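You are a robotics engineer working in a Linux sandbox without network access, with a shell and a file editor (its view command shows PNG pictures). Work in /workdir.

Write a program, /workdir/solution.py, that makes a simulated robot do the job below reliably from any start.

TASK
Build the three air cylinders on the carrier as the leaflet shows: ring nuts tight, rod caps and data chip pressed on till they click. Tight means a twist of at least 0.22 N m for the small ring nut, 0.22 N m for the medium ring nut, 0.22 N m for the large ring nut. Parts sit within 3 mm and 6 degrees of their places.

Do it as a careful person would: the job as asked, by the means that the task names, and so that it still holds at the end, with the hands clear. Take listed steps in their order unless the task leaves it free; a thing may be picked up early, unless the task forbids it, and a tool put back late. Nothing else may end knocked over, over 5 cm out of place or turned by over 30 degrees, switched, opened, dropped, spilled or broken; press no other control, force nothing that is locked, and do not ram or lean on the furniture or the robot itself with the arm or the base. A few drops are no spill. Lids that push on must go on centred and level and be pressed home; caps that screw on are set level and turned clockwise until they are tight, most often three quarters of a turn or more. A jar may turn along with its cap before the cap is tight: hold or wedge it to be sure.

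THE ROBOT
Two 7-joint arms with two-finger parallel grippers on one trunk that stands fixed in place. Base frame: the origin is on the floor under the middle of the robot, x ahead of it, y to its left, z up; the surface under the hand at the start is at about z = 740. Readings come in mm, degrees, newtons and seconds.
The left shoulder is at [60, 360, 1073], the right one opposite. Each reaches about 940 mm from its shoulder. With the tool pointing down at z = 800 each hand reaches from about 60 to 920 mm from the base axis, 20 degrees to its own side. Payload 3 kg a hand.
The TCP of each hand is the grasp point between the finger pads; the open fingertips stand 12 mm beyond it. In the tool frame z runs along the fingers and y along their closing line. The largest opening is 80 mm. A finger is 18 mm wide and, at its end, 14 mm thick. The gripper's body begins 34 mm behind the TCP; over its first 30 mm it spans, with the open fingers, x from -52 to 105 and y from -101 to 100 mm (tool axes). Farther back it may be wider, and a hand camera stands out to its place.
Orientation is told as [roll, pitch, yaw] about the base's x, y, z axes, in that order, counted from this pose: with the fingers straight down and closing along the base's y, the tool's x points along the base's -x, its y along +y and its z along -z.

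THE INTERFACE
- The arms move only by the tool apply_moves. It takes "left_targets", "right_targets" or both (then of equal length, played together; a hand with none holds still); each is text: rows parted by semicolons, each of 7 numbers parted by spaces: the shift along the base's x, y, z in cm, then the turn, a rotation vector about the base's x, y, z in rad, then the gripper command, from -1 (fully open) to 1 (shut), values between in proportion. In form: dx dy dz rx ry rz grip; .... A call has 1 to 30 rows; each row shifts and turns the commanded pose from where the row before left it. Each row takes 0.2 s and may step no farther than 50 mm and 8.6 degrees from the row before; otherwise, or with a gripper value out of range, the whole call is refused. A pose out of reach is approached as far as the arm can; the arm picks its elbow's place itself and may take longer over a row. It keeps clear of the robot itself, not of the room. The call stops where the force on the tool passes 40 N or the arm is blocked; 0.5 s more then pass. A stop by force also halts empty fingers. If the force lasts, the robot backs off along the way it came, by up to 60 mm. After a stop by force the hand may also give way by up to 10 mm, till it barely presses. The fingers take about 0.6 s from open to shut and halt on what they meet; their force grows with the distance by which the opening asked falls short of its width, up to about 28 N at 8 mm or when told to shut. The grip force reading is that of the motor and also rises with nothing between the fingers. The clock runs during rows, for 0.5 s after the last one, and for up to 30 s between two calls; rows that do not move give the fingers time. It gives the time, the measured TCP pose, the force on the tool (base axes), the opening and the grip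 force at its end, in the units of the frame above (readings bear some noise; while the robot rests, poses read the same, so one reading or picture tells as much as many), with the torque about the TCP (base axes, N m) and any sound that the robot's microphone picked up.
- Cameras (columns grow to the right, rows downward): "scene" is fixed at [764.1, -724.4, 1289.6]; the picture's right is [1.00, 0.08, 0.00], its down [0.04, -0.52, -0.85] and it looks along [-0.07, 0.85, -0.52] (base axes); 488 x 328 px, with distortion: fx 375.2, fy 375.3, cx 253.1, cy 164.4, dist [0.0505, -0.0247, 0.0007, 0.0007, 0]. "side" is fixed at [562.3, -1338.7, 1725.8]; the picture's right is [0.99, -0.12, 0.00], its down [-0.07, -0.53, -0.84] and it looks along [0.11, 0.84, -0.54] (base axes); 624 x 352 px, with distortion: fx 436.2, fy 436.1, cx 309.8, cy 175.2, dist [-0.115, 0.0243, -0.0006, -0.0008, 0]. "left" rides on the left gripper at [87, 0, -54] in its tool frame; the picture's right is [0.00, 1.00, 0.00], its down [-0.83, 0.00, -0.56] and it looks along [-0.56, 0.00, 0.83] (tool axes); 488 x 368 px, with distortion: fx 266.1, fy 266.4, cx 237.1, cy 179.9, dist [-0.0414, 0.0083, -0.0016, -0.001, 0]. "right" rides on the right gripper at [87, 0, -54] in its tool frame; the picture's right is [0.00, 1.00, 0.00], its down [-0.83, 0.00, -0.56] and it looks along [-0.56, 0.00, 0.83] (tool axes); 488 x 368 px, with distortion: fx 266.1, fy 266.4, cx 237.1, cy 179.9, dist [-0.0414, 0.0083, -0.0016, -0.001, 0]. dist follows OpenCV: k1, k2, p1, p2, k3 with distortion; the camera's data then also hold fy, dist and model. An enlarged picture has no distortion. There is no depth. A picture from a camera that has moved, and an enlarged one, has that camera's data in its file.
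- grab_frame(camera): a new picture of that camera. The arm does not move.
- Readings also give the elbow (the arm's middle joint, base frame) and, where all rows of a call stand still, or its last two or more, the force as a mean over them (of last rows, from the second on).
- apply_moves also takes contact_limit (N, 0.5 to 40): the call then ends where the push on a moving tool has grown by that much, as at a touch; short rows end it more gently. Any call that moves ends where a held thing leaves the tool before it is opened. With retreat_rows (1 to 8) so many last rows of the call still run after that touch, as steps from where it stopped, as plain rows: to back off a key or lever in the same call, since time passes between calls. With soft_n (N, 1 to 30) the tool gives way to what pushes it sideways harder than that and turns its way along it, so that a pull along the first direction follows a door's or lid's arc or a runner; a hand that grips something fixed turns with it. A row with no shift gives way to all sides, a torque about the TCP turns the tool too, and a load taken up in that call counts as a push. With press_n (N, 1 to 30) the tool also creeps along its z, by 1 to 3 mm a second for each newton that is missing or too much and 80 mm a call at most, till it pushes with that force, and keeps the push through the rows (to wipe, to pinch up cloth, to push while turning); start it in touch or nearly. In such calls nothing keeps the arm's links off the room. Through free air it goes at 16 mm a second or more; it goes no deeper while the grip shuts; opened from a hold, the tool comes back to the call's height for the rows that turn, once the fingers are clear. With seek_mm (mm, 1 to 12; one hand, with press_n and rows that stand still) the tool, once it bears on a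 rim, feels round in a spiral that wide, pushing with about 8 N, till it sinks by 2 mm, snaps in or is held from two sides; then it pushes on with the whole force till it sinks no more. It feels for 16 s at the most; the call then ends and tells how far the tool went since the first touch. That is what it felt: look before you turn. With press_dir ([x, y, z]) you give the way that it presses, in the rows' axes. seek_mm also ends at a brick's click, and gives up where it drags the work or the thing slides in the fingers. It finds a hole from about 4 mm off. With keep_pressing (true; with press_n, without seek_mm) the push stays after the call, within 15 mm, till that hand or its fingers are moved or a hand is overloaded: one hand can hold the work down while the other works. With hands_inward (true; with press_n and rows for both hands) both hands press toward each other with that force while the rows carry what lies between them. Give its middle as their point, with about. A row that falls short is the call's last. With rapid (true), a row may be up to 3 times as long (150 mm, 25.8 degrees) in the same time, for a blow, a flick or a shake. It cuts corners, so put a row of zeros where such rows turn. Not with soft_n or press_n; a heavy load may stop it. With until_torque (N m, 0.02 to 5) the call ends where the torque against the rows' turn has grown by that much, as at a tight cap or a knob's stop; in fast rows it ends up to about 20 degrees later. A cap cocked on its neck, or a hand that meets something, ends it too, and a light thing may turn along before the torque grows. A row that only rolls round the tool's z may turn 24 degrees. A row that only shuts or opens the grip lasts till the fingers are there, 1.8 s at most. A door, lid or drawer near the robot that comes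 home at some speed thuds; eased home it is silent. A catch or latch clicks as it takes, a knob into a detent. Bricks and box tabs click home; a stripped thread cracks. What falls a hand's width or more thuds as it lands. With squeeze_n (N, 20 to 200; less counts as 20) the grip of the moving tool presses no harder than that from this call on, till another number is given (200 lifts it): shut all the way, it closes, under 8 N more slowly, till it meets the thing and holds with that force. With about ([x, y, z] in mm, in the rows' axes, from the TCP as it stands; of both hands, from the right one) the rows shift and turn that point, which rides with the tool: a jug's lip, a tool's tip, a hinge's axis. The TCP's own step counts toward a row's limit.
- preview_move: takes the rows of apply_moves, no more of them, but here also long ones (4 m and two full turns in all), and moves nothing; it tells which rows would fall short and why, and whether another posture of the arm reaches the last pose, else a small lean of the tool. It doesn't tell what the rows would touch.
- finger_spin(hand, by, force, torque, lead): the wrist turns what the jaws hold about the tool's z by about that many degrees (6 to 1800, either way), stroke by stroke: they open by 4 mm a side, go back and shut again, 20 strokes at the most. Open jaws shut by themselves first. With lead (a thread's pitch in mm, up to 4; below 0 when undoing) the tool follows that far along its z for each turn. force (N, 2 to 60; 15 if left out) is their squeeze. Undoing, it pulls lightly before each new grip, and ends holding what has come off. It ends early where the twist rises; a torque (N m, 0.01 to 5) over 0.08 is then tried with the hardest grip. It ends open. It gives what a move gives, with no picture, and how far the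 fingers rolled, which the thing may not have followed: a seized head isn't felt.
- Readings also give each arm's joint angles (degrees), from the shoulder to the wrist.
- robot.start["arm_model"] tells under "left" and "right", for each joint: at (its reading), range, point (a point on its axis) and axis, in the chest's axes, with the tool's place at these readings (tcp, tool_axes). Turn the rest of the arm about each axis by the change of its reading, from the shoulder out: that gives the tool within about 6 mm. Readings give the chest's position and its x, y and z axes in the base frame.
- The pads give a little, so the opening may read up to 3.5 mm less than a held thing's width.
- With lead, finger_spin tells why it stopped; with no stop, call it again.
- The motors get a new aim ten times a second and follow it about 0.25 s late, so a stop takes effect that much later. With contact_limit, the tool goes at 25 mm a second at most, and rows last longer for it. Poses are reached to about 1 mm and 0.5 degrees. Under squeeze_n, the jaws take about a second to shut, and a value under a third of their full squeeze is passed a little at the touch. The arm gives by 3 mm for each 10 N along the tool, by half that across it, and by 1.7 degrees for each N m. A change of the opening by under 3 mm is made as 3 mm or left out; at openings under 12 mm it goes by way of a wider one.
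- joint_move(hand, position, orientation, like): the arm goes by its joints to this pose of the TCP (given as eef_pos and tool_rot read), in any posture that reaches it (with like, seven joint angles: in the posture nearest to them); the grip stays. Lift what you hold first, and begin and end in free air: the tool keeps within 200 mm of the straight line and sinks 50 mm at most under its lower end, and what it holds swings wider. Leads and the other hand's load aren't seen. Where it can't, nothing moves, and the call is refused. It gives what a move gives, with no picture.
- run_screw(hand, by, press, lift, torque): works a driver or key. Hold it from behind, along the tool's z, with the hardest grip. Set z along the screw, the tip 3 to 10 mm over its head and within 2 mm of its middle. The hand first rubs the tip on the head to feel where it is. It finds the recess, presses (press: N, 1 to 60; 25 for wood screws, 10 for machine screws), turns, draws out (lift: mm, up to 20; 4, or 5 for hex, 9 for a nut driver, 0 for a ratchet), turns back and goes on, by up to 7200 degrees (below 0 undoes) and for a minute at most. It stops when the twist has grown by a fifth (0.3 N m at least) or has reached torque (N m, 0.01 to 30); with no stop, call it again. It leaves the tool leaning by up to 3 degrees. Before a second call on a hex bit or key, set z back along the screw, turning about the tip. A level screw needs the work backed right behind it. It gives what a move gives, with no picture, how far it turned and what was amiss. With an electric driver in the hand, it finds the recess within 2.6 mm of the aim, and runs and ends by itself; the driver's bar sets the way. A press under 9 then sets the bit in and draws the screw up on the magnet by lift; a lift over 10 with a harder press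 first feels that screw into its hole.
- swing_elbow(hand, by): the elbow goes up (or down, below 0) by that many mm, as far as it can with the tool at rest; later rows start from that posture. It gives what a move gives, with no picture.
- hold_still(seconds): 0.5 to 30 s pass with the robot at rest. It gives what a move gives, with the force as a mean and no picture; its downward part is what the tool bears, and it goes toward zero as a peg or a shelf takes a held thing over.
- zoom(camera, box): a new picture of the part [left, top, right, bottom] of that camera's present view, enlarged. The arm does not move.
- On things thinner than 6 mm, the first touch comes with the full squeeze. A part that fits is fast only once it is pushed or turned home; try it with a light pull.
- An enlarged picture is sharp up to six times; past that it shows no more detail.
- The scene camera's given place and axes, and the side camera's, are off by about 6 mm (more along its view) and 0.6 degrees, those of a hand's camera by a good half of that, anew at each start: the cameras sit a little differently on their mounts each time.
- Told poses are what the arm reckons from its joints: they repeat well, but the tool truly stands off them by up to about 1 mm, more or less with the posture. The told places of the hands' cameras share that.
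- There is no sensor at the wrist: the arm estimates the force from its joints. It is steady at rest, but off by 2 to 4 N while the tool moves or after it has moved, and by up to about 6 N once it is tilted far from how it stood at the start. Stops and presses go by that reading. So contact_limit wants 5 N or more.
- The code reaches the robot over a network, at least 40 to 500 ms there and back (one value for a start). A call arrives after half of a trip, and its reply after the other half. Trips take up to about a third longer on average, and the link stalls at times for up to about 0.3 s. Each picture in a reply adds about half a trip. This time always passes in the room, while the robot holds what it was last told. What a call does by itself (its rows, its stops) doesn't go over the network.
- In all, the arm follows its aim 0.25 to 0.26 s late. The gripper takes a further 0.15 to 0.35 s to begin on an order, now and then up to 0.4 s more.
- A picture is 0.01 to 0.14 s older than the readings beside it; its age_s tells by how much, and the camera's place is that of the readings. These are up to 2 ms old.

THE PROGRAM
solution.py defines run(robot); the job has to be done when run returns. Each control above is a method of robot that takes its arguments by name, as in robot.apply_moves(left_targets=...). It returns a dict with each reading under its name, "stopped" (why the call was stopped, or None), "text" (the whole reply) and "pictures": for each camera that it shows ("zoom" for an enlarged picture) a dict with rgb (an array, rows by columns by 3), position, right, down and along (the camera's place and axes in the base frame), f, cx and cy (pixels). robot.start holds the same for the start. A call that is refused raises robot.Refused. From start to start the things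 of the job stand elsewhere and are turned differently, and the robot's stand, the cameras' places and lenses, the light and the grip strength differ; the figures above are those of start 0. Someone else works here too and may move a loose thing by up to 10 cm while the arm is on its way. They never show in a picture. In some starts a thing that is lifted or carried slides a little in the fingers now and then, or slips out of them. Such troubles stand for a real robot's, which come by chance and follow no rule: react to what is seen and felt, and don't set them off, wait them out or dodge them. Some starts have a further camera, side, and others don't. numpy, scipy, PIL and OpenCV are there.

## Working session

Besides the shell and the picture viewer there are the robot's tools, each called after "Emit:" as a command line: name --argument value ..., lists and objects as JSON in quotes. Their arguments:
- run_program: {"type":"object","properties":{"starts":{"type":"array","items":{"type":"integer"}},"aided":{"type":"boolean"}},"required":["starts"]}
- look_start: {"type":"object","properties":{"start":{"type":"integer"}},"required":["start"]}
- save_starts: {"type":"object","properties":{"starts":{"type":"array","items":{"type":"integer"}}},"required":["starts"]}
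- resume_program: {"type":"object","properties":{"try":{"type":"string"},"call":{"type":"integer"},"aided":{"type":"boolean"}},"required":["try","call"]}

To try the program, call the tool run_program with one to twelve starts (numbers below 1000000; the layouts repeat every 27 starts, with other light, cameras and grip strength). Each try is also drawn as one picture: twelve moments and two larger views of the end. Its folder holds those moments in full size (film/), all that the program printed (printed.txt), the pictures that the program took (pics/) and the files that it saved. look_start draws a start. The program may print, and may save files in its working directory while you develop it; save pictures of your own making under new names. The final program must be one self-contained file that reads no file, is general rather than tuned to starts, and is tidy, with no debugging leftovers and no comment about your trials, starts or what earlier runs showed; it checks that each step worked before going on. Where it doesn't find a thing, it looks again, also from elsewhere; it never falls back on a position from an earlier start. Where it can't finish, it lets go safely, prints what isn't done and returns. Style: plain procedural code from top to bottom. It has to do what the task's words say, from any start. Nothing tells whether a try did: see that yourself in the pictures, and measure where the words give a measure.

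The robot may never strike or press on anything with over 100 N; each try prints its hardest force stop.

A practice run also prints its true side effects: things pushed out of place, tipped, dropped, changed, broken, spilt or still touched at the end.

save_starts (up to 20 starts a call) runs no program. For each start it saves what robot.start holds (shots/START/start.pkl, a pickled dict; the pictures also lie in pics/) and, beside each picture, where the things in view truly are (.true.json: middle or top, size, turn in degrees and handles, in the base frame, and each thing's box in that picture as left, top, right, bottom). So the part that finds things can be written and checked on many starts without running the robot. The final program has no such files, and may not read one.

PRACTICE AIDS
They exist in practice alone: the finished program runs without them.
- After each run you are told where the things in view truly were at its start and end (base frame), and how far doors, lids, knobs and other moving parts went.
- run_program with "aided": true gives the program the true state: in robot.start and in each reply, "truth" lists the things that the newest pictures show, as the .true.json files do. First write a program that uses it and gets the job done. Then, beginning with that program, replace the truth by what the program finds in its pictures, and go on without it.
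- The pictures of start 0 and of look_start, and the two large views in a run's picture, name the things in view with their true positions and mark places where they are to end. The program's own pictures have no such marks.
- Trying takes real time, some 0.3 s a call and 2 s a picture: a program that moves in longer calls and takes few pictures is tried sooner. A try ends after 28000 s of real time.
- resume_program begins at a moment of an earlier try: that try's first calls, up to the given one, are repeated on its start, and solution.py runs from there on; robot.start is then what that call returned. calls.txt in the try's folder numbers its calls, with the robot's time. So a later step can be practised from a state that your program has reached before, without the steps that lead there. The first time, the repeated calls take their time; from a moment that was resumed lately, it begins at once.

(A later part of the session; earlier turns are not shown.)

Emit:
run_program --starts '[2,3,4,15,16,17,18,19,20,21,22,23]' --aided true

```text
start 2: the program ran to its end; ended at 1225 s after 541 calls; force stops 0; side effects: none; picture: runs/028_start2/film.png
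truly, at the start (base frame, mm): small barrel middle [828.0, 378.0, 771.0], turned -71.0 degrees; small piston middle [583.0, 5.0, 788.0], turned -107.0 degrees; small spring middle [691.0, 492.0, 757.0], turned -100.0 degrees; small guide bush middle [627.0, 417.0, 751.0], turned -83.0 degrees; medium barrel middle [815.0, -77.0, 771.0], turned -108.0 degrees; medium piston middle [717.0, 324.0, 788.0], turned -83.0 degrees; medium spring middle [622.0, -157.0, 757.0], turned -77.0 degrees; medium guide bush middle [763.0, 444.0, 751.0], turned -95.0 degrees; large barrel middle [740.0, -70.0, 771.0], turned -87.0 degrees; large piston middle [643.0, 291.0, 788.0], turned -93.0 degrees; large spring middle [592.0, -70.0, 757.0], turned -75.0 degrees; large guide bush middle [911.0, 370.0, 751.0], turned -113.0 degrees; small ring nut middle [814.0, -184.0, 748.0], turned -84.0 degrees; small rod cap middle [722.0, -138.0, 748.0], turned -101.0 degrees; medium ring nut middle [650.0, 571.0, 748.0], turned -101.0 degrees; medium rod cap middle [705.0, -187.0, 748.0], turned -96.0 degrees
truly, at the end (base frame, mm): small barrel middle [766.0, 242.0, 783.0], turned -89.0 degrees; small piston middle [766.0, 242.0, 810.0], turned -72.0 degrees; small spring middle [766.0, 242.0, 791.0], turned -108.0 degrees; small guide bush middle [766.0, 242.0, 819.0], turned -88.0 degrees; medium barrel middle [766.0, 160.0, 783.0], turned 1.0 degrees; medium piston middle [766.0, 160.0, 810.0], turned -78.0 degrees; medium spring middle [766.0, 159.0, 791.0], turned -33.0 degrees; medium guide bush middle [766.0, 160.0, 819.0], turned -102.0 degrees; large barrel middle [766.0, 68.0, 783.0], turned -89.0 degrees; large piston middle [766.0, 68.0, 810.0], turned -84.0 degrees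; large spring middle [766.0, 67.0, 791.0], turned -34.0 degrees; large guide bush middle [766.0, 68.0, 819.0], turned -121.0 degrees; small ring nut middle [766.0, 242.0, 813.0], turned -51.0 degrees; small rod cap middle [766.0, 242.0, 858.0], turned -63.0 degrees; medium ring nut middle [766.0, 160.0, 813.0], turned -141.0 degrees; medium rod cap middle [766.0, 160.0, 858.0], turned -49.0 degrees
the three cylinders are built
cpu 48

start 3: the program ran to its end; ended at 1015 s after 440 calls; force stops 0; side effects: none; picture: runs/028_start3/film.png
truly, at the start (base frame, mm): small barrel middle [893.0, 348.0, 771.0], turned -68.0 degrees; small piston middle [580.0, -14.0, 788.0], turned -92.0 degrees; small spring middle [766.0, 493.0, 757.0], turned -99.0 degrees; small guide bush middle [647.0, 449.0, 751.0], turned -97.0 degrees; medium barrel middle [803.0, -49.0, 771.0], turned -88.0 degrees; medium piston middle [647.0, 358.0, 788.0], turned -76.0 degrees; medium spring middle [673.0, -173.0, 757.0], turned -114.0 degrees; medium guide bush middle [711.0, 462.0, 751.0], turned -114.0 degrees; large barrel middle [715.0, -38.0, 771.0], turned -84.0 degrees; large piston middle [727.0, 376.0, 788.0], turned -90.0 degrees; large spring middle [570.0, -73.0, 757.0], turned -127.0 degrees; large guide bush middle [860.0, 427.0, 751.0], turned -90.0 degrees; small ring nut middle [795.0, -116.0, 748.0], turned -79.0 degrees; small rod cap middle [561.0, -161.0, 748.0], turned -120.0 degrees; medium ring nut middle [648.0, 588.0, 748.0], turned -67.0 degrees; medium rod cap middle [830.0, -269.0, 748.0], turned -55.0 degrees
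truly, at the end (base frame, mm): small barrel middle [766.0, 242.0, 783.0], turned -89.0 degrees; small piston middle [766.0, 242.0, 810.0], turned -55.0 degrees; small spring middle [766.0, 242.0, 791.0], turned -108.0 degrees; small guide bush middle [766.0, 242.0, 819.0], turned -104.0 degrees; medium barrel middle [766.0, 160.0, 783.0], turned 1.0 degrees; medium piston middle [766.0, 160.0, 810.0], turned -74.0 degrees; medium spring middle [765.0, 161.0, 791.0], turned -69.0 degrees; medium guide bush middle [766.0, 160.0, 819.0], turned -122.0 degrees; large barrel middle [766.0, 68.0, 783.0], turned -90.0 degrees; large piston middle [766.0, 67.0, 810.0], turned -91.0 degrees; large spring middle [765.0, 68.0, 791.0], turned -86.0 degrees; large guide bush middle [766.0, 67.0, 819.0], turned -95.0 degrees; small ring nut middle [766.0, 242.0, 813.0], turned -53.0 degrees; small rod cap middle [561.0, -161.0, 748.0], turned -120.0 degrees; medium ring nut middle [766.0, 160.0, 813.0], turned -103.0 degrees; medium rod cap middle [830.0, -269.0, 748.0], turned -55.0 degrees
the medium barrel slipped out of the fingers; looking for it
!!! LOST medium barrel [605.5   76.37 765.06] [114] t=207.7 [ 470.1  499.1 1019.4    0.    -0.1] F=[0.3, -0.9, 0.6] M=[0.0, 0.16, -0.01] j=[-13, -16, -5, 144, -2, 52, -17
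stopped: neither hand can get at the large ring nut
not done: large ring nut, small rod cap, medium rod cap, large rod cap
cpu 60

start 4: the program ran to its end; ended at 1084 s after 556 calls; force stops 0; side effects: none; picture: runs/028_start4/film.png
truly, at the start (base frame, mm): small barrel middle [921.0, 365.0, 771.0], turned -116.0 degrees; small piston middle [693.0, -94.0, 788.0], turned -62.0 degrees; small spring middle [745.0, 587.0, 757.0], turned -116.0 degrees; small guide bush middle [568.0, 415.0, 751.0], turned -60.0 degrees; medium barrel middle [762.0, -52.0, 771.0], turned -116.0 degrees; medium piston middle [652.0, 319.0, 788.0], turned -73.0 degrees; medium spring middle [639.0, -111.0, 757.0], turned -84.0 degrees; medium guide bush middle [697.0, 425.0, 751.0], turned -65.0 degrees; large barrel middle [641.0, 48.0, 771.0], turned -89.0 degrees; large piston middle [714.0, 347.0, 788.0], turned -72.0 degrees; large spring middle [587.0, -83.0, 757.0], turned -123.0 degrees; large guide bush middle [809.0, 443.0, 751.0], turned -105.0 degrees; small ring nut middle [796.0, -125.0, 748.0], turned -107.0 degrees; small rod cap middle [599.0, -267.0, 748.0], turned -55.0 degrees; medium ring nut middle [559.0, 528.0, 748.0], turned -105.0 degrees; medium rod cap middle [843.0, -244.0, 748.0], turned -76.0 degrees
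truly, at the end (base frame, mm): small barrel middle [766.0, 242.0, 783.0], turned -89.0 degrees; small piston middle [766.0, 242.0, 810.0], turned -24.0 degrees; small spring middle [766.0, 242.0, 791.0], turned -131.0 degrees; small guide bush middle [766.0, 242.0, 819.0], turned -66.0 degrees; medium barrel middle [766.0, 160.0, 783.0], turned -89.0 degrees; medium piston middle [766.0, 160.0, 810.0], turned -67.0 degrees; medium spring middle [766.0, 160.0, 791.0], turned -42.0 degrees; medium guide bush middle [766.0, 160.0, 819.0], turned -70.0 degrees; large barrel middle [766.0, 68.0, 783.0], turned -89.0 degrees; large piston middle [766.0, 68.0, 810.0], turned -71.0 degrees; large spring middle [766.0, 67.0, 791.0], turned -82.0 degrees; large guide bush middle [766.0, 68.0, 819.0], turned -110.0 degrees; small ring nut middle [766.0, 242.0, 813.0], turned -82.0 degrees; small rod cap middle [766.0, 242.0, 858.0], turned 0.0 degrees; medium ring nut middle [766.0, 160.0, 813.0], turned -142.0 degrees; medium rod cap middle [766.0, 160.0, 858.0], turned -22.0 degrees
the three cylinders are built
cpu 58

start 15: the program ran to its end; ended at 752 s after 394 calls; force stops 0; side effects: none; picture: runs/028_start15/film.png
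truly, at the start (base frame, mm): small barrel middle [854.0, 353.0, 771.0], turned -124.0 degrees; small piston middle [540.0, -2.0, 788.0], turned -90.0 degrees; small spring middle [619.0, 450.0, 757.0], turned -83.0 degrees; small guide bush middle [551.0, 422.0, 751.0], turned -87.0 degrees; medium barrel middle [860.0, -27.0, 771.0], turned -82.0 degrees; medium piston middle [607.0, 310.0, 788.0], turned -67.0 degrees; medium spring middle [650.0, -122.0, 757.0], turned -82.0 degrees; medium guide bush middle [639.0, 379.0, 751.0], turned -71.0 degrees; large barrel middle [643.0, 10.0, 771.0], turned -92.0 degrees; large piston middle [719.0, 351.0, 788.0], turned -70.0 degrees; large spring middle [614.0, -182.0, 757.0], turned -116.0 degrees; large guide bush middle [809.0, 476.0, 751.0], turned -108.0 degrees; small ring nut middle [892.0, -114.0, 748.0], turned -58.0 degrees; small rod cap middle [564.0, -208.0, 748.0], turned -126.0 degrees; medium ring nut middle [588.0, 566.0, 748.0], turned -105.0 degrees; medium rod cap middle [838.0, -221.0, 748.0], turned -70.0 degrees
truly, at the end (base frame, mm): small barrel middle [766.0, 242.0, 783.0], turned -89.0 degrees; small piston middle [766.0, 242.0, 810.0], turned -52.0 degrees; small spring middle [766.0, 242.0, 791.0], turned -91.0 degrees; small guide bush middle [766.0, 242.0, 819.0], turned -94.0 degrees; medium barrel middle [766.0, 160.0, 783.0], turned -89.0 degrees; medium piston middle [766.0, 160.0, 810.0], turned -59.0 degrees; medium spring middle [766.0, 158.0, 791.0], turned -1.0 degrees; medium guide bush middle [766.0, 160.0, 819.0], turned -71.0 degrees; large barrel middle [766.0, 68.0, 783.0], turned -90.0 degrees; large piston middle [766.0, 67.0, 810.0], turned -62.0 degrees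; large spring middle [766.0, 67.0, 791.0], turned -104.0 degrees; large guide bush middle [766.0, 67.0, 819.0], turned -124.0 degrees; small ring nut middle [766.0, 242.0, 813.0], turned -33.0 degrees; small rod cap middle [564.0, -208.0, 748.0], turned -126.0 degrees; medium ring nut middle [766.0, 160.0, 813.0], turned -143.0 degrees; medium rod cap middle [838.0, -221.0, 748.0], turned -70.0 degrees
stopped: neither hand can get at the large ring nut
not done: large ring nut, small rod cap, medium rod cap, large rod cap
cpu 40

start 16: the program ran to its end; ended at 1341 s after 583 calls; force stops 0; side effects: none; picture: runs/028_start16/film.png
truly, at the start (base frame, mm): small barrel middle [690.0, 368.0, 771.0], turned -116.0 degrees; small piston middle [638.0, -41.0, 788.0], turned -67.0 degrees; small spring middle [708.0, 543.0, 757.0], turned -104.0 degrees; small guide bush middle [562.0, 424.0, 751.0], turned -89.0 degrees; medium barrel middle [863.0, -14.0, 771.0], turned -108.0 degrees; medium piston middle [614.0, 371.0, 788.0], turned -74.0 degrees; medium spring middle [808.0, -118.0, 757.0], turned -123.0 degrees; medium guide bush middle [765.0, 381.0, 751.0], turned -106.0 degrees; large barrel middle [624.0, 67.0, 771.0], turned -85.0 degrees; large piston middle [606.0, 287.0, 788.0], turned -69.0 degrees; large spring middle [615.0, -90.0, 757.0], turned -95.0 degrees; large guide bush middle [919.0, 378.0, 751.0], turned -120.0 degrees; small ring nut middle [818.0, -179.0, 748.0], turned -60.0 degrees; small rod cap middle [690.0, -114.0, 748.0], turned -111.0 degrees; medium ring nut middle [642.0, 452.0, 748.0], turned -120.0 degrees; medium rod cap middle [876.0, -213.0, 748.0], turned -81.0 degrees
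truly, at the end (base frame, mm): small barrel middle [766.0, 242.0, 783.0], turned -179.0 degrees; small piston middle [766.0, 242.0, 810.0], turned -33.0 degrees; small spring middle [767.0, 243.0, 791.0], turned -118.0 degrees; small guide bush middle [766.0, 242.0, 819.0], turned -97.0 degrees; medium barrel middle [766.0, 160.0, 783.0], turned 1.0 degrees; medium piston middle [766.0, 160.0, 810.0], turned -74.0 degrees; medium spring middle [766.0, 160.0, 791.0], turned -93.0 degrees; medium guide bush middle [766.0, 160.0, 819.0], turned -106.0 degrees; large barrel middle [766.0, 68.0, 783.0], turned -89.0 degrees; large piston middle [766.0, 68.0, 810.0], turned -59.0 degrees; large spring middle [766.0, 68.0, 791.0], turned -55.0 degrees; large guide bush middle [766.0, 68.0, 819.0], turned -87.0 degrees; small ring nut middle [766.0, 242.0, 813.0], turned -38.0 degrees; small rod cap middle [766.0, 242.0, 858.0], turned -74.0 degrees; medium ring nut middle [766.0, 160.0, 813.0], turned -149.0 degrees; medium rod cap middle [766.0, 160.0, 858.0], turned -31.0 degrees
the medium barrel does not go in; taking it afresh
the large guide bush slipped out of the fingers; looking for it
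!!! LOST large guide bush [757.01 374.12 838.63] [380] t=696.8 [756.9 374.3 862.4  41.1  -0. ] F=[-0.3, 1.5, 2.0] M=[-0.19, -0.05, -0.13] j=[-8, 40, 8, 91, -7, 49, 44] w=
the three cylinders are built
cpu 60

start 17: the program ran to its end; ended at 992 s after 494 calls; force stops 0; side effects: none; picture: runs/028_start17/film.png
truly, at the start (base frame, mm): small barrel middle [863.0, 280.0, 771.0], turned -101.0 degrees; small piston middle [646.0, 47.0, 788.0], turned -62.0 degrees; small spring middle [671.0, 547.0, 757.0], turned -89.0 degrees; small guide bush middle [569.0, 378.0, 751.0], turned -82.0 degrees; medium barrel middle [869.0, 5.0, 771.0], turned -112.0 degrees; medium piston middle [637.0, 350.0, 788.0], turned -126.0 degrees; medium spring middle [594.0, -133.0, 757.0], turned -67.0 degrees; medium guide bush middle [677.0, 440.0, 751.0], turned -104.0 degrees; large barrel middle [692.0, -93.0, 771.0], turned -103.0 degrees; large piston middle [740.0, 370.0, 788.0], turned -116.0 degrees; large spring middle [670.0, -19.0, 757.0], turned -55.0 degrees; large guide bush middle [798.0, 476.0, 751.0], turned -108.0 degrees; small ring nut middle [863.0, -87.0, 748.0], turned -123.0 degrees; small rod cap middle [562.0, -234.0, 748.0], turned -56.0 degrees; medium ring nut middle [582.0, 559.0, 748.0], turned -128.0 degrees; medium rod cap middle [781.0, -130.0, 748.0], turned -101.0 degrees
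truly, at the end (base frame, mm): small barrel middle [766.0, 242.0, 783.0], turned -89.0 degrees; small piston middle [766.0, 242.0, 810.0], turned -31.0 degrees; small spring middle [765.0, 241.0, 791.0], turned -103.0 degrees; small guide bush middle [766.0, 242.0, 819.0], turned -83.0 degrees; medium barrel middle [766.0, 160.0, 783.0], turned -179.0 degrees; medium piston middle [766.0, 160.0, 810.0], turned -123.0 degrees; medium spring middle [765.0, 160.0, 791.0], turned -22.0 degrees; medium guide bush middle [766.0, 160.0, 819.0], turned -110.0 degrees; large barrel middle [766.0, 68.0, 783.0], turned -89.0 degrees; large piston middle [766.0, 68.0, 810.0], turned -102.0 degrees; large spring middle [765.0, 68.0, 791.0], turned -37.0 degrees; large guide bush middle [766.0, 68.0, 819.0], turned -116.0 degrees; small ring nut middle [766.0, 242.0, 813.0], turned -39.0 degrees; medium ring nut middle [766.0, 160.0, 813.0], turned -168.0 degrees; medium rod cap middle [766.0, 160.0, 858.0], turned -59.0 degrees; large ring nut middle [766.0, 68.0, 813.0], turned -33.0 degrees
the medium barrel slipped out of the fingers; looking for it
!!! LOST medium barrel [609.05 134.18 798.49] [119] t=146.3 [608.6 138.4 852.5 -82.5  29.5] F=[2.6, 0.5, -0.1] M=[-0.08, 0.34, -0.12] j=[-22, 32, 41, 126, 22, 19, -90] w=
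the three cylinders are built
cpu 65

start 18: the program ran to its end; ended at 734 s after 375 calls; force stops 0; side effects: none; picture: runs/028_start18/film.png
truly, at the start (base frame, mm): small barrel middle [836.0, 331.0, 771.0], turned -104.0 degrees; small piston middle [655.0, -86.0, 788.0], turned -103.0 degrees; small spring middle [625.0, 488.0, 757.0], turned -62.0 degrees; small guide bush middle [640.0, 376.0, 751.0], turned -107.0 degrees; medium barrel middle [889.0, 12.0, 771.0], turned -88.0 degrees; medium piston middle [579.0, 368.0, 788.0], turned -92.0 degrees; medium spring middle [839.0, -98.0, 757.0], turned -92.0 degrees; medium guide bush middle [837.0, 433.0, 751.0], turned -97.0 degrees; large barrel middle [583.0, 6.0, 771.0], turned -58.0 degrees; large piston middle [628.0, 304.0, 788.0], turned -106.0 degrees; large spring middle [572.0, -95.0, 757.0], turned -124.0 degrees; large guide bush middle [727.0, 377.0, 751.0], turned -108.0 degrees; small ring nut middle [844.0, -155.0, 748.0], turned -111.0 degrees; small rod cap middle [724.0, -292.0, 748.0], turned -105.0 degrees; medium ring nut middle [714.0, 597.0, 748.0], turned -87.0 degrees; medium rod cap middle [841.0, -231.0, 748.0], turned -63.0 degrees
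truly, at the end (base frame, mm): small barrel middle [766.0, 242.0, 783.0], turned -89.0 degrees; small piston middle [766.0, 242.0, 810.0], turned -65.0 degrees; small spring middle [764.0, 241.0, 791.0], turned -76.0 degrees; small guide bush middle [766.0, 241.0, 819.0], turned -108.0 degrees; medium barrel middle [766.0, 160.0, 783.0], turned 0.0 degrees; medium piston middle [766.0, 160.0, 810.0], turned -92.0 degrees; medium spring middle [765.0, 160.0, 791.0], turned -60.0 degrees; medium guide bush middle [766.0, 160.0, 819.0], turned -102.0 degrees; large barrel middle [766.0, 68.0, 783.0], turned 0.0 degrees; large piston middle [765.0, 68.0, 810.0], turned -100.0 degrees; large spring middle [765.0, 67.0, 791.0], turned -82.0 degrees; large guide bush middle [765.0, 68.0, 819.0], turned -94.0 degrees; small ring nut middle [766.0, 242.0, 813.0], turned -105.0 degrees; small rod cap middle [724.0, -292.0, 748.0], turned -105.0 degrees; medium ring nut middle [714.0, 597.0, 748.0], turned -87.0 degrees; medium rod cap middle [841.0, -231.0, 748.0], turned -63.0 degrees
!! [124] moved large barrel [583.   6. 771.] -> [666.   8. 771.] {'size': [50.0, 50.0, 62.0], 'yaw': -57.0, 'tilt': 0, 'foot_top_z': [740.0, 802.0]}
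the large barrel is not where it was; looking for it
!!! LOST large barrel [583.61   6.81 740.08] [125] t=201.3 [583.6   7.8 829.7 -34.1   0.3] F=[1.3, -0.5, 0.3] M=[-0.02, 0.14, 0.01] j=[25, 34, 9, 109, -9, 38, 6] w=64.5 g
stopped: neither hand can get at the medium ring nut
not done: medium ring nut, large ring nut, small rod cap, medium rod cap, large rod cap
cpu 54

start 19: the program ran to its end; ended at 1056 s after 529 calls; force stops 0; side effects: none; picture: runs/028_start19/film.png
truly, at the start (base frame, mm): small barrel middle [809.0, 366.0, 771.0], turned -101.0 degrees; small piston middle [640.0, 60.0, 788.0], turned -60.0 degrees; small spring middle [767.0, 519.0, 757.0], turned -59.0 degrees; small guide bush middle [595.0, 434.0, 751.0], turned -105.0 degrees; medium barrel middle [786.0, -76.0, 771.0], turned -81.0 degrees; medium piston middle [624.0, 278.0, 788.0], turned -104.0 degrees; medium spring middle [677.0, -154.0, 757.0], turned -67.0 degrees; medium guide bush middle [732.0, 421.0, 751.0], turned -102.0 degrees; large barrel middle [695.0, -70.0, 771.0], turned -72.0 degrees; large piston middle [682.0, 352.0, 788.0], turned -81.0 degrees; large spring middle [578.0, -145.0, 757.0], turned -57.0 degrees; large guide bush middle [797.0, 451.0, 751.0], turned -81.0 degrees; small ring nut middle [853.0, -130.0, 748.0], turned -114.0 degrees; small rod cap middle [621.0, -208.0, 748.0], turned -91.0 degrees; medium ring nut middle [566.0, 512.0, 748.0], turned -110.0 degrees; medium rod cap middle [803.0, -219.0, 748.0], turned -122.0 degrees
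truly, at the end (base frame, mm): small barrel middle [808.0, 242.0, 771.0], turned -87.0 degrees; small piston middle [834.0, 241.0, 762.0], turned -106.0 degrees; small spring middle [815.0, 241.0, 766.0], turned -102.0 degrees; small guide bush middle [842.0, 241.0, 760.0], turned -89.0 degrees; medium barrel middle [765.0, 159.0, 783.0], turned 0.0 degrees; medium piston middle [765.0, 159.0, 810.0], turned -97.0 degrees; medium spring middle [764.0, 158.0, 791.0], turned -25.0 degrees; medium guide bush middle [765.0, 158.0, 819.0], turned -107.0 degrees; large barrel middle [766.0, 67.0, 783.0], turned -90.0 degrees; large piston middle [766.0, 67.0, 810.0], turned -81.0 degrees; large spring middle [765.0, 67.0, 791.0], turned -14.0 degrees; large guide bush middle [766.0, 67.0, 819.0], turned -88.0 degrees; small ring nut middle [837.0, 241.0, 762.0], turned -87.0 degrees; small rod cap middle [621.0, -208.0, 748.0], turned -91.0 degrees; medium ring nut middle [566.0, 512.0, 748.0], turned -110.0 degrees; medium rod cap middle [803.0, -219.0, 748.0], turned -122.0 degrees
!! [385] moved small ring nut [765. 241. 813.] -> [837. 241. 762.] {'size': [42.0, 42.0, 16.0], 'yaw': -87.0, 'tilt': 107, 'foot_top_z': [735.0, 789.0]}
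the small ring nut is not on its thread; looking for it
!!! LOST small ring nut [764.54 240.08 805.23] [386] t=798.8 [ 766.3  240.6  828.5 -135.8    0.2] F=[-1.6, 0.5, -0.1] M=[-0.1, -0.22, 0.03] j=[-8, 50, 22, 84, -22, 51, -1
stopped: the small ring nut is nowhere to be seen
not done: small ring nut, medium ring nut, large ring nut, small rod cap, medium rod cap, large rod cap
cpu 199

start 20: the program ran to its end; ended at 808 s after 367 calls; force stops 0; side effects: none; picture: runs/028_start20/film.png
truly, at the start (base frame, mm): small barrel middle [720.0, 331.0, 771.0], turned -74.0 degrees; small piston middle [581.0, -64.0, 788.0], turned -122.0 degrees; small spring middle [754.0, 416.0, 757.0], turned -96.0 degrees; small guide bush middle [545.0, 359.0, 751.0], turned -96.0 degrees; medium barrel middle [792.0, -43.0, 771.0], turned -76.0 degrees; medium piston middle [571.0, 277.0, 788.0], turned -70.0 degrees; medium spring middle [708.0, -169.0, 757.0], turned -73.0 degrees; medium guide bush middle [701.0, 403.0, 751.0], turned -127.0 degrees; large barrel middle [710.0, -77.0, 771.0], turned -73.0 degrees; large piston middle [653.0, 298.0, 788.0], turned -84.0 degrees; large spring middle [616.0, -195.0, 757.0], turned -74.0 degrees; large guide bush middle [785.0, 470.0, 751.0], turned -101.0 degrees; small ring nut middle [782.0, -152.0, 748.0], turned -69.0 degrees; small rod cap middle [543.0, -244.0, 748.0], turned -94.0 degrees; medium ring nut middle [729.0, 608.0, 748.0], turned -94.0 degrees; medium rod cap middle [772.0, -212.0, 748.0], turned -92.0 degrees
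truly, at the end (base frame, mm): small barrel middle [766.0, 242.0, 783.0], turned -89.0 degrees; small piston middle [766.0, 242.0, 810.0], turned -79.0 degrees; small spring middle [766.0, 240.0, 791.0], turned -130.0 degrees; small guide bush middle [766.0, 242.0, 819.0], turned -95.0 degrees; medium barrel middle [766.0, 160.0, 783.0], turned 0.0 degrees; medium piston middle [766.0, 159.0, 810.0], turned -61.0 degrees; medium spring middle [766.0, 159.0, 791.0], turned 1.0 degrees; medium guide bush middle [766.0, 160.0, 819.0], turned -132.0 degrees; large barrel middle [766.0, 68.0, 783.0], turned -90.0 degrees; large piston middle [766.0, 69.0, 810.0], turned -77.0 degrees; large spring middle [766.0, 69.0, 791.0], turned -29.0 degrees; large guide bush middle [766.0, 68.0, 819.0], turned -110.0 degrees; small ring nut middle [766.0, 242.0, 813.0], turned -45.0 degrees; small rod cap middle [543.0, -244.0, 748.0], turned -94.0 degrees; medium ring nut middle [729.0, 608.0, 748.0], turned -94.0 degrees; medium rod cap middle [772.0, -212.0, 748.0], turned -92.0 degrees
stopped: neither hand can get at the medium ring nut
not done: medium ring nut, large ring nut, small rod cap, medium rod cap, large rod cap
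cpu 38

start 21: the program ran to its end; ended at 660 s after 430 calls; force stops 0; side effects: none; picture: runs/028_start21/film.png
truly, at the start (base frame, mm): small barrel middle [799.0, 383.0, 771.0], turned -76.0 degrees; small piston middle [677.0, -106.0, 788.0], turned -81.0 degrees; small spring middle [747.0, 542.0, 757.0], turned -63.0 degrees; small guide bush middle [667.0, 452.0, 751.0], turned -77.0 degrees; medium barrel middle [814.0, -82.0, 771.0], turned -79.0 degrees; medium piston middle [636.0, 341.0, 788.0], turned -97.0 degrees; medium spring middle [722.0, -121.0, 757.0], turned -110.0 degrees; medium guide bush middle [738.0, 447.0, 751.0], turned -75.0 degrees; large barrel middle [736.0, -50.0, 771.0], turned -97.0 degrees; large piston middle [721.0, 355.0, 788.0], turned -118.0 degrees; large spring middle [625.0, -56.0, 757.0], turned -63.0 degrees; large guide bush middle [873.0, 320.0, 751.0], turned -103.0 degrees; small ring nut middle [791.0, -178.0, 748.0], turned -80.0 degrees; small rod cap middle [550.0, -178.0, 748.0], turned -57.0 degrees; medium ring nut middle [603.0, 543.0, 748.0], turned -75.0 degrees; medium rod cap middle [878.0, -198.0, 748.0], turned -69.0 degrees
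truly, at the end (base frame, mm): small barrel middle [766.0, 242.0, 783.0], turned -90.0 degrees; small piston middle [766.0, 241.0, 810.0], turned -43.0 degrees; small spring middle [765.0, 240.0, 791.0], turned -75.0 degrees; small guide bush middle [766.0, 242.0, 819.0], turned -74.0 degrees; medium barrel middle [766.0, 160.0, 783.0], turned -90.0 degrees; medium piston middle [766.0, 160.0, 810.0], turned -95.0 degrees; medium spring middle [764.0, 160.0, 791.0], turned -71.0 degrees; medium guide bush middle [766.0, 160.0, 819.0], turned -77.0 degrees; large barrel middle [766.0, 68.0, 783.0], turned 0.0 degrees; large piston middle [766.0, 68.0, 810.0], turned -109.0 degrees; large spring middle [765.0, 68.0, 791.0], turned -27.0 degrees; large guide bush middle [780.0, 305.0, 757.0], turned -139.0 degrees; small ring nut middle [791.0, -178.0, 748.0], turned -80.0 degrees; small rod cap middle [550.0, -178.0, 748.0], turned -57.0 degrees; medium ring nut middle [603.0, 543.0, 748.0], turned -75.0 degrees; medium rod cap middle [878.0, -198.0, 748.0], turned -69.0 degrees
the large guide bush slipped out of the fingers; looking for it
!!! LOST large guide bush [779.52 231.5  890.14] [330] t=494.0 [779.6 231.6 913.9  13.8   0.1] F=[-1.3, 1.3, 0.9] M=[0.14, -0.17, -0.03] j=[2, 43, 11, 80, -9, 59, 29] w=0
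stopped: the large guide bush is nowhere to be seen
not done: large guide bush, small ring nut, medium ring nut, large ring nut, small rod cap, medium rod cap, large rod cap
cpu 120

start 22: the program ran to its end; ended at 1258 s after 556 calls; force stops 0; side effects: none; picture: runs/028_start22/film.png
truly, at the start (base frame, mm): small barrel middle [875.0, 270.0, 771.0], turned -114.0 degrees; small piston middle [549.0, -25.0, 788.0], turned -116.0 degrees; small spring middle [735.0, 443.0, 757.0], turned -121.0 degrees; small guide bush middle [654.0, 378.0, 751.0], turned -120.0 degrees; medium barrel middle [789.0, -47.0, 771.0], turned -95.0 degrees; medium piston middle [639.0, 290.0, 788.0], turned -104.0 degrees; medium spring middle [771.0, -193.0, 757.0], turned -72.0 degrees; medium guide bush middle [680.0, 439.0, 751.0], turned -89.0 degrees; large barrel middle [677.0, -92.0, 771.0], turned -87.0 degrees; large piston middle [720.0, 358.0, 788.0], turned -126.0 degrees; large spring middle [623.0, -77.0, 757.0], turned -90.0 degrees; large guide bush middle [898.0, 398.0, 751.0], turned -87.0 degrees; small ring nut middle [790.0, -134.0, 748.0], turned -65.0 degrees; small rod cap middle [651.0, -181.0, 748.0], turned -86.0 degrees; medium ring nut middle [718.0, 591.0, 748.0], turned -105.0 degrees; medium rod cap middle [796.0, -241.0, 748.0], turned -109.0 degrees
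truly, at the end (base frame, mm): small barrel middle [766.0, 242.0, 783.0], turned -91.0 degrees; small piston middle [766.0, 242.0, 810.0], turned 53.0 degrees; small spring middle [768.0, 241.0, 791.0], turned -129.0 degrees; small guide bush middle [766.0, 242.0, 819.0], turned -155.0 degrees; medium barrel middle [766.0, 160.0, 783.0], turned -89.0 degrees; medium piston middle [766.0, 160.0, 810.0], turned -97.0 degrees; medium spring middle [765.0, 160.0, 791.0], turned -14.0 degrees; medium guide bush middle [766.0, 160.0, 819.0], turned -96.0 degrees; large barrel middle [766.0, 68.0, 783.0], turned -89.0 degrees; large piston middle [766.0, 68.0, 810.0], turned -117.0 degrees; large spring middle [766.0, 69.0, 791.0], turned -51.0 degrees; large guide bush middle [766.0, 68.0, 819.0], turned -89.0 degrees; small ring nut middle [766.0, 242.0, 813.0], turned -40.0 degrees; small rod cap middle [766.0, 242.0, 858.0], turned -40.0 degrees; medium ring nut middle [766.0, 160.0, 813.0], turned -135.0 degrees; medium rod cap middle [766.0, 160.0, 858.0], turned -62.0 degrees
the small piston slipped out of the fingers; looking for it
!!! LOST small piston [668.39 121.51 844.76] [157] t=263.0 [669.  121.1 932.7 -17.2  -0.2] F=[0.5, 1.3, 0.2] M=[-0.07, 0.01, -0.11] j=[7, 28, 16, 102, -9, 52, 10] w=0.0 g
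the three cylinders are built
cpu 66

start 23: the program ran to its end; ended at 855 s after 437 calls; force stops 0; side effects: none; picture: runs/028_start23/film.png
truly, at the start (base frame, mm): small barrel middle [713.0, 330.0, 771.0], turned -92.0 degrees; small piston middle [539.0, -62.0, 788.0], turned -92.0 degrees; small spring middle [719.0, 489.0, 757.0], turned -73.0 degrees; small guide bush middle [646.0, 457.0, 751.0], turned -116.0 degrees; medium barrel middle [803.0, -57.0, 771.0], turned -120.0 degrees; medium piston middle [584.0, 336.0, 788.0], turned -77.0 degrees; medium spring middle [619.0, -45.0, 757.0], turned -62.0 degrees; medium guide bush middle [807.0, 434.0, 751.0], turned -62.0 degrees; large barrel middle [725.0, -52.0, 771.0], turned -87.0 degrees; large piston middle [652.0, 306.0, 788.0], turned -75.0 degrees; large spring middle [553.0, -156.0, 757.0], turned -73.0 degrees; large guide bush middle [923.0, 441.0, 751.0], turned -105.0 degrees; small ring nut middle [799.0, -155.0, 748.0], turned -87.0 degrees; small rod cap middle [611.0, -96.0, 748.0], turned -79.0 degrees; medium ring nut middle [715.0, 587.0, 748.0], turned -85.0 degrees; medium rod cap middle [740.0, -146.0, 748.0], turned -69.0 degrees
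truly, at the end (base frame, mm): small barrel middle [766.0, 242.0, 783.0], turned -89.0 degrees; small piston middle [766.0, 242.0, 810.0], turned -50.0 degrees; small spring middle [764.0, 241.0, 791.0], turned -81.0 degrees; small guide bush middle [766.0, 242.0, 819.0], turned -124.0 degrees; medium barrel middle [766.0, 160.0, 783.0], turned -91.0 degrees; medium piston middle [766.0, 160.0, 810.0], turned -76.0 degrees; medium spring middle [766.0, 158.0, 791.0], turned 9.0 degrees; medium guide bush middle [766.0, 160.0, 819.0], turned -70.0 degrees; large barrel middle [766.0, 68.0, 783.0], turned -90.0 degrees; large piston middle [766.0, 67.0, 810.0], turned -69.0 degrees; large spring middle [765.0, 67.0, 791.0], turned -27.0 degrees; large guide bush middle [766.0, 67.0, 819.0], turned -109.0 degrees; small ring nut middle [766.0, 242.0, 813.0], turned -59.0 degrees; small rod cap middle [611.0, -96.0, 748.0], turned -79.0 degrees; medium ring nut middle [766.0, 160.0, 813.0], turned -104.0 degrees; medium rod cap middle [740.0, -146.0, 748.0], turned -69.0 degrees
the small ring nut slipped out of the fingers; looking for it
!!! LOST small ring nut [764.04 241.63 870.33] [345] t=513.3 [763.9 241.5 906.3  -0.2   1. ] F=[-1.2, 1.6, 0.0] M=[-0.14, -0.09, -0.05] j=[6, 39, 4, 87, -4, 54, 11] w=0.0
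stopped: neither hand can get at the large ring nut
not done: large ring nut, small rod cap, medium rod cap, large rod cap
cpu 58
```

```bash
cd /workdir && for i in 15 18 20; do echo "=== $i"; grep -v '   fit' runs/028_start$i/log.txt | tail -12 | cut -c1-290; tail -18 runs/028_start$i/calls.txt | tr '\n' ';'; done
```

```text
=== 15
LOW 2.0 [ 0.12 -0.08 69.64] [356] t=625.2 [766.5 159.6 830.1   0.4   0. ] F=[-1.1, -0.6, 4.5] M=[0.17, 0.17, -0.12] j=[12, 50, 6, 79, -6, 51, 19] w=48.0 gf=23.6 
!  [357] the twist at the wrist rose to the torque asked for []
SPIN (1254, 0.34) [357] t=700.3 [ 765.1  159.8  827.8 -171.    -0.4] F=[-0.8, -1.5, 1.1] M=[0.03, 0.0, 0.02] j=[-5, 54, 28, 78, -28, 54, -141] w=72.2 gf=0.1 fingers rolled: 1083.0 | strokes: 8 | stopped: the twist at the wrist rose to the torque asked for
!  [359] the twist at the wrist rose to the torque asked for []
SPIN (150, 0.34) [359] t=714.3 [765.3 160.1 828.3 166.9  -0.5] F=[1.7, -3.9, 0.0] M=[0.36, 0.23, -0.19] j=[-7, 55, 31, 78, -32, 55, -162] w=72.5 gf=0.2 fingers rolled: 11.0 | strokes: 2 | stopped: the twist at the wrist rose to the torque asked for
LETGO left tilt 1 wound 183 bend 52 [362] t=716.9 [764.9 160.1 849.8 166.9  -0.5] F=[0.5, -3.5, 0.8] M=[0.26, 0.02, -0.05] j=[-8, 53, 32, 79, -31, 56, -162] w=58.5 gf=0.1 
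== state medium_ring_nut at call 364
PICKED right large ring nut room 30 [-0.52 -0.11 20.48] [374] t=733.7 [ 740.7 -265.6  775.4    7.7   -0.2] F=[1.2, 0.8, -2.4] M=[-0.14, 0.12, -0.19] j=[17, 49, -11, 92, 12, 41, -7] w=55.5 gf=22.8 
LETGO right tilt 0 wound 0 bend 31 [380] t=743.4 [ 629.1 -150.2  788.8   20.1   -0.1] F=[0.8, 1.0, -1.7] M=[-0.12, 0.01, -0.15] j=[29, 36, -8, 113, 10, 32, -6] w=67.5 gf=0.0 
SET right large ring nut [ 630.02 -149.82  739.59]
stopped: neither hand can get at the large ring nut
not done: large ring nut, small rod cap, medium rod cap, large rod cap
377 737.0 s zoom;378 740.1 s apply_moves;379 741.6 s apply_moves;380 743.4 s apply_moves;381 748.8 s apply_moves;382 749.0 s preview_move;383 749.2 s preview_move;384 749.4 s preview_move;385 749.6 s preview_move;386 749.8 s preview_move;387 750.0 s preview_move;388 750.2 s preview_move;389 750.4 s preview_move;390 750.6 s preview_move;391 750.8 s preview_move;392 751.0 s preview_move;393 751.2 s preview_move;394 752.0 s apply_moves;=== 18
CENTRED 118 [0. 0.] [ -0.28   0.48 120.56]
LOW -0.1 [ 0.02  0.28 81.86] [352] t=622.0 [766.8 242.7 843.7   0.1   0.2] F=[3.2, -2.3, 2.4] M=[0.2, 0.42, 0.15] j=[10, 45, -1, 85, 1, 49, 9] w=41.3 gf=34.8 
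CENTRED 77 [0. 0.] [ 0.02  0.28 81.86]
LOW 1.5 [ 0.16  0.38 69.06] [353] t=624.4 [766.9 242.8 830.9  -0.    0.3] F=[3.2, -3.1, 5.5] M=[0.26, 0.29, 0.05] j=[10, 46, -1, 85, 1, 48, 9] w=41.3 gf=35.2 
!  [354] the twist at the wrist rose to the torque asked for []
SPIN (1254, 0.34) [354] t=704.7 [764.8  241.6  827.6  173.71  -0.7 ] F=[2.5, -2.0, 1.9] M=[0.17, 0.34, -0.02] j=[-14, 52, 30, 85, -32, 52, -160] w=62.9 gf=0.1 fingers rolled: 1100.0 | strokes: 8 | stopped: the twist at the wrist rose to the torque asked for
!  [356] the twist at the wrist rose to the torque asked for []
SPIN (150, 0.34) [356] t=720.6 [765.1  242.4  828.   144.81  -0.3 ] F=[1.6, -0.2, 0.2] M=[-0.18, 0.16, 0.0] j=[-18, 53, 35, 84, -36, 53, -187] w=62.7 gf=0.2 fingers rolled: 11.0 | strokes: 2 | stopped: the twist at the wrist rose to the torque asked for
LETGO left tilt 0 wound 154 bend 49 [359] t=723.7 [765.2 242.9 849.5 144.8  -0.5] F=[0.8, -0.6, 1.6] M=[0.04, 0.12, -0.09] j=[-19, 52, 36, 85, -34, 55, -188] w=51.7 gf=0.0 
== state small_ring_nut at call 361
stopped: neither hand can get at the medium ring nut
not done: medium ring nut, large ring nut, small rod cap, medium rod cap, large rod cap
358 722.3 s apply_moves;359 723.7 s apply_moves;360 723.9 s zoom;361 724.4 s zoom;362 725.2 s preview_move;363 725.5 s preview_move;364 725.9 s preview_move;365 726.2 s preview_move;366 726.5 s preview_move;367 726.9 s preview_move;368 727.2 s preview_move;369 727.5 s preview_move;370 727.9 s preview_move;371 728.3 s preview_move;372 728.7 s preview_move;373 729.0 s preview_move;374 732.8 s apply_moves;375 733.7 s apply_moves;=== 20
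LOW -0.3 [ 0.3   0.64 81.69] [339] t=638.4 [767.6 243.3 843.1  -0.3   0.1] F=[-0.4, 1.6, -0.7] M=[-0.04, -0.07, 0.31] j=[18, 46, -10, 85, 10, 50, 4] w=41.2 gf=27.7 
CENTRED 77 [0. 0.] [-0.3  -0.16 79.49]
LOW 1.9 [-0.3  -0.16 69.49] [341] t=642.2 [767.  242.5 830.9  -0.3   0.1] F=[-1.3, 1.1, 3.0] M=[-0.04, -0.1, 0.15] j=[18, 47, -10, 85, 10, 49, 4] w=41.2 gf=27.3 
SPIN (1254, 0.34) [342] t=710.0 [765.3 242.3 824.9 140.1   0. ] F=[-0.7, 2.3, 0.1] M=[0.0, -0.12, 0.06] j=[-17, 54, 35, 84, -36, 54, -192] w=63.4 gf=0.1 fingers rolled: 1120.0 | strokes: 7
SPIN (150, 0.34) [344] t=747.6 [764.8 242.2 826.3 157.9   0. ] F=[-0.9, 0.2, -0.5] M=[0.17, -0.01, 0.17] j=[-15, 52, 32, 84, -33, 53, -175] w=63.4 gf=0.1 fingers rolled: 150.0 | strokes: 4
SPIN (150, 0.34) [346] t=776.0 [ 765.1  243.   827.1 -171.8   -0. ] F=[-0.5, -0.2, -0.1] M=[0.09, -0.03, 0.05] j=[-12, 51, 27, 84, -28, 52, -147] w=63.4 gf=0.0 fingers rolled: 150.0 | strokes: 3
!  [348] the twist at the wrist rose to the torque asked for []
SPIN (150, 0.3) [348] t=792.3 [764.9 242.8 827.5 143.9   0.2] F=[-1.3, 1.4, -1.4] M=[0.09, -0.25, 0.03] j=[-17, 53, 34, 84, -35, 54, -188] w=62.8 gf=0.1 fingers rolled: 38.0 | strokes: 2 | stopped: the twist at the wrist rose to the torque asked for
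LETGO left tilt 0 wound 153 bend 50 [351] t=795.8 [764.4 242.6 849.5 143.9   0.1] F=[-1.3, 0.8, -0.5] M=[0.16, -0.05, -0.03] j=[-18, 51, 35, 84, -34, 55, -189] w=51.8 gf=0.1 
== state small_ring_nut at call 353
stopped: neither hand can get at the medium ring nut
not done: medium ring nut, large ring nut, small rod cap, medium rod cap, large rod cap
350 794.2 s apply_moves;351 795.8 s apply_moves;352 796.2 s zoom;353 796.9 s zoom;354 797.8 s preview_move;355 798.2 s preview_move;356 798.7 s preview_move;357 799.1 s preview_move;358 799.6 s preview_move;359 800.1 s preview_move;360 800.5 s preview_move;361 801.0 s preview_move;362 801.5 s preview_move;363 801.9 s preview_move;364 802.4 s preview_move;365 802.8 s preview_move;366 806.9 s apply_moves;367 808.0 s apply_moves;
```

```bash
cd /workdir && grep -n 'PICKED left small ring nut' runs/028_start19/log.txt; awk '/PICKED left small ring nut/{f=1} f' runs/028_start19/log.txt | head -24 | cut -c1-420
```

```text
226:PICKED left small ring nut room 30 [ 0.12  0.09 21.37] [370] t=590.5 [690.3 -74.1 777.  -34.1  -0.1] F=[-0.1, 0.2, 0.3] M=[0.19, -0.08, -0.17] j=[28, 64, 11, 63, -12, 55, 5] w=40.2 gf=26.8 
PICKED left small ring nut room 30 [ 0.12  0.09 21.37] [370] t=590.5 [690.3 -74.1 777.  -34.1  -0.1] F=[-0.1, 0.2, 0.3] M=[0.19, -0.08, -0.17] j=[28, 64, 11, 63, -12, 55, 5] w=40.2 gf=26.8 
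   fit 99 small ring nut (held) sup=0.95 pos=[764.98 242.02 871.23] d=[ 0.12 -0.01  0.  ] tilt=[-0.34 -0.09] yaw=-138.2
LINED small ring nut [  0.64   1.8  123.7 ] [-0.    0.08 21.37] [373] t=597.4 [765.1 241.8 886.   -0.6   0.2] F=[-0.6, -0.6, 2.0] M=[0.07, -0.14, -0.03] j=[7, 41, 3, 86, -2, 53, 10] w=40.2 gf=27.0 
CENTRED 118 [0. 0.] [  0.34  -0.2  120.8 ]
LOW 0.4 [ 0.24  0.   82.4 ] [375] t=602.1 [764.7 240.  844.7  -0.6   0.2] F=[1.6, -0.4, 0.5] M=[0.19, 0.16, 0.22] j=[8, 45, 3, 86, -3, 49, 11] w=40.2 gf=26.9 
CENTRED 77 [0. 0.] [ 0.24  0.   82.4 ]
LOW 1.8 [ 0.54 -0.2  69.4 ] [376] t=604.4 [765.  239.8 831.7  -0.6   0.2] F=[-1.5, -0.3, 3.3] M=[-0.09, 0.0, 0.07] j=[8, 46, 3, 86, -3, 48, 11] w=40.2 gf=26.9 
SPIN (1254, 0.34) [377] t=672.1 [763.8 239.4 829.5 139.6   0.5] F=[-0.2, 0.4, 2.0] M=[0.01, 0.04, -0.08] j=[-18, 54, 37, 83, -37, 55, -192] w=61.0 gf=0.2 fingers rolled: 1120.0 | strokes: 7
   fit 100 small ring nut sup=0.93 pos=[764.52 239.89 805.94] d=[-0.02 -0.19 -3.59] tilt=[-0.  0.] yaw=-0.8
SPIN (150, 0.34) [379] t=708.4 [764.7 240.2 830.3 166.4   0.3] F=[0.3, -1.6, -0.4] M=[0.3, -0.08, -0.14] j=[-15, 52, 32, 84, -32, 54, -167] w=61.0 gf=0.1 fingers rolled: 150.0 | strokes: 4
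   fit 101 small ring nut sup=0.93 pos=[764.93 240.01 805.79] d=[ 0.39 -0.07  0.85] tilt=[-0.  0.] yaw=-0.8
SPIN (150, 0.34) [381] t=741.6 [764.7 240.4 830.3 133.8   0.3] F=[-0.1, -1.4, 2.3] M=[0.08, -0.08, 0.04] j=[-19, 54, 37, 83, -36, 56, -198] w=61.3 gf=0.0 fingers rolled: 150.0 | strokes: 3
   fit 102 small ring nut sup=0.91 pos=[764.77 240.09 805.74] d=[0.23 0.   0.95] tilt=[-0.  0.] yaw=-0.8
!  [383] the twist at the wrist rose to the torque asked for []
SPIN (150, 0.3) [383] t=766.9 [ 765.   240.7  830.9 -105.6    0.2] F=[0.5, -0.1, 1.4] M=[0.08, 0.06, -0.02] j=[-4, 48, 17, 85, -16, 50, -87] w=61.3 gf=0.2 fingers rolled: 59.0 | strokes: 2 | stopped: the twist at the wrist rose to the torque asked for
   fit 103 small ring nut sup=0.93 pos=[765.05 240.43 806.23] d=[ 0.5   0.35 -0.7 ] tilt=[-0. -0.] yaw=-0.8
!! [385] moved small barrel [765. 241. 783.] -> [808. 242. 771.] {'size': [35.0, 35.0, 62.0], 'yaw': -87.0, 'tilt': 107, 'foot_top_z': [741.0, 801.0]}
!! [385] moved small piston [765. 240. 810.] -> [834. 241. 762.] {'size': [24.0, 24.0, 96.0], 'yaw': -106.0, 'tilt': 107, 'foot_top_z': [732.0, 793.0]}
!! [385] moved small spring [765. 241. 791.] -> [815. 241. 766.] {'size': [19.0, 19.0, 34.0], 'yaw': -102.0, 'tilt': 107, 'foot_top_z': [749.0, 783.0]}
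!! [385] moved small guide bush [765. 240. 819.] -> [842. 241. 760.] {'size': [32.0, 32.0, 22.0], 'yaw': -89.0, 'tilt': 107, 'foot_top_z': [740.0, 781.0]}
!! [385] moved small ring nut [765. 241. 813.] -> [837. 241. 762.] {'size': [42.0, 42.0, 16.0], 'yaw': -87.0, 'tilt': 107, 'foot_top_z': [735.0, 789.0]}
!  [385] the grip shut on nothing []
SPIN (150, 0.3) [385] t=798.8 [ 766.3  240.6  828.5 -135.8    0.2] F=[-1.6, 0.5, -0.1] M=[-0.1, -0.22, 0.03] j=[-8, 50, 22, 84, -22, 51, -115] w=0.0 gf=19.5 fingers rolled: 108.0 | strokes: 3 | stopped: the grip shut on nothing
   fit 104 small ring nut sup=0.00 pos=[764.54 240.08 803.9 ] d=[ 0.    0.   -1.33] tilt=[0. 0.] yaw=-0.8
```

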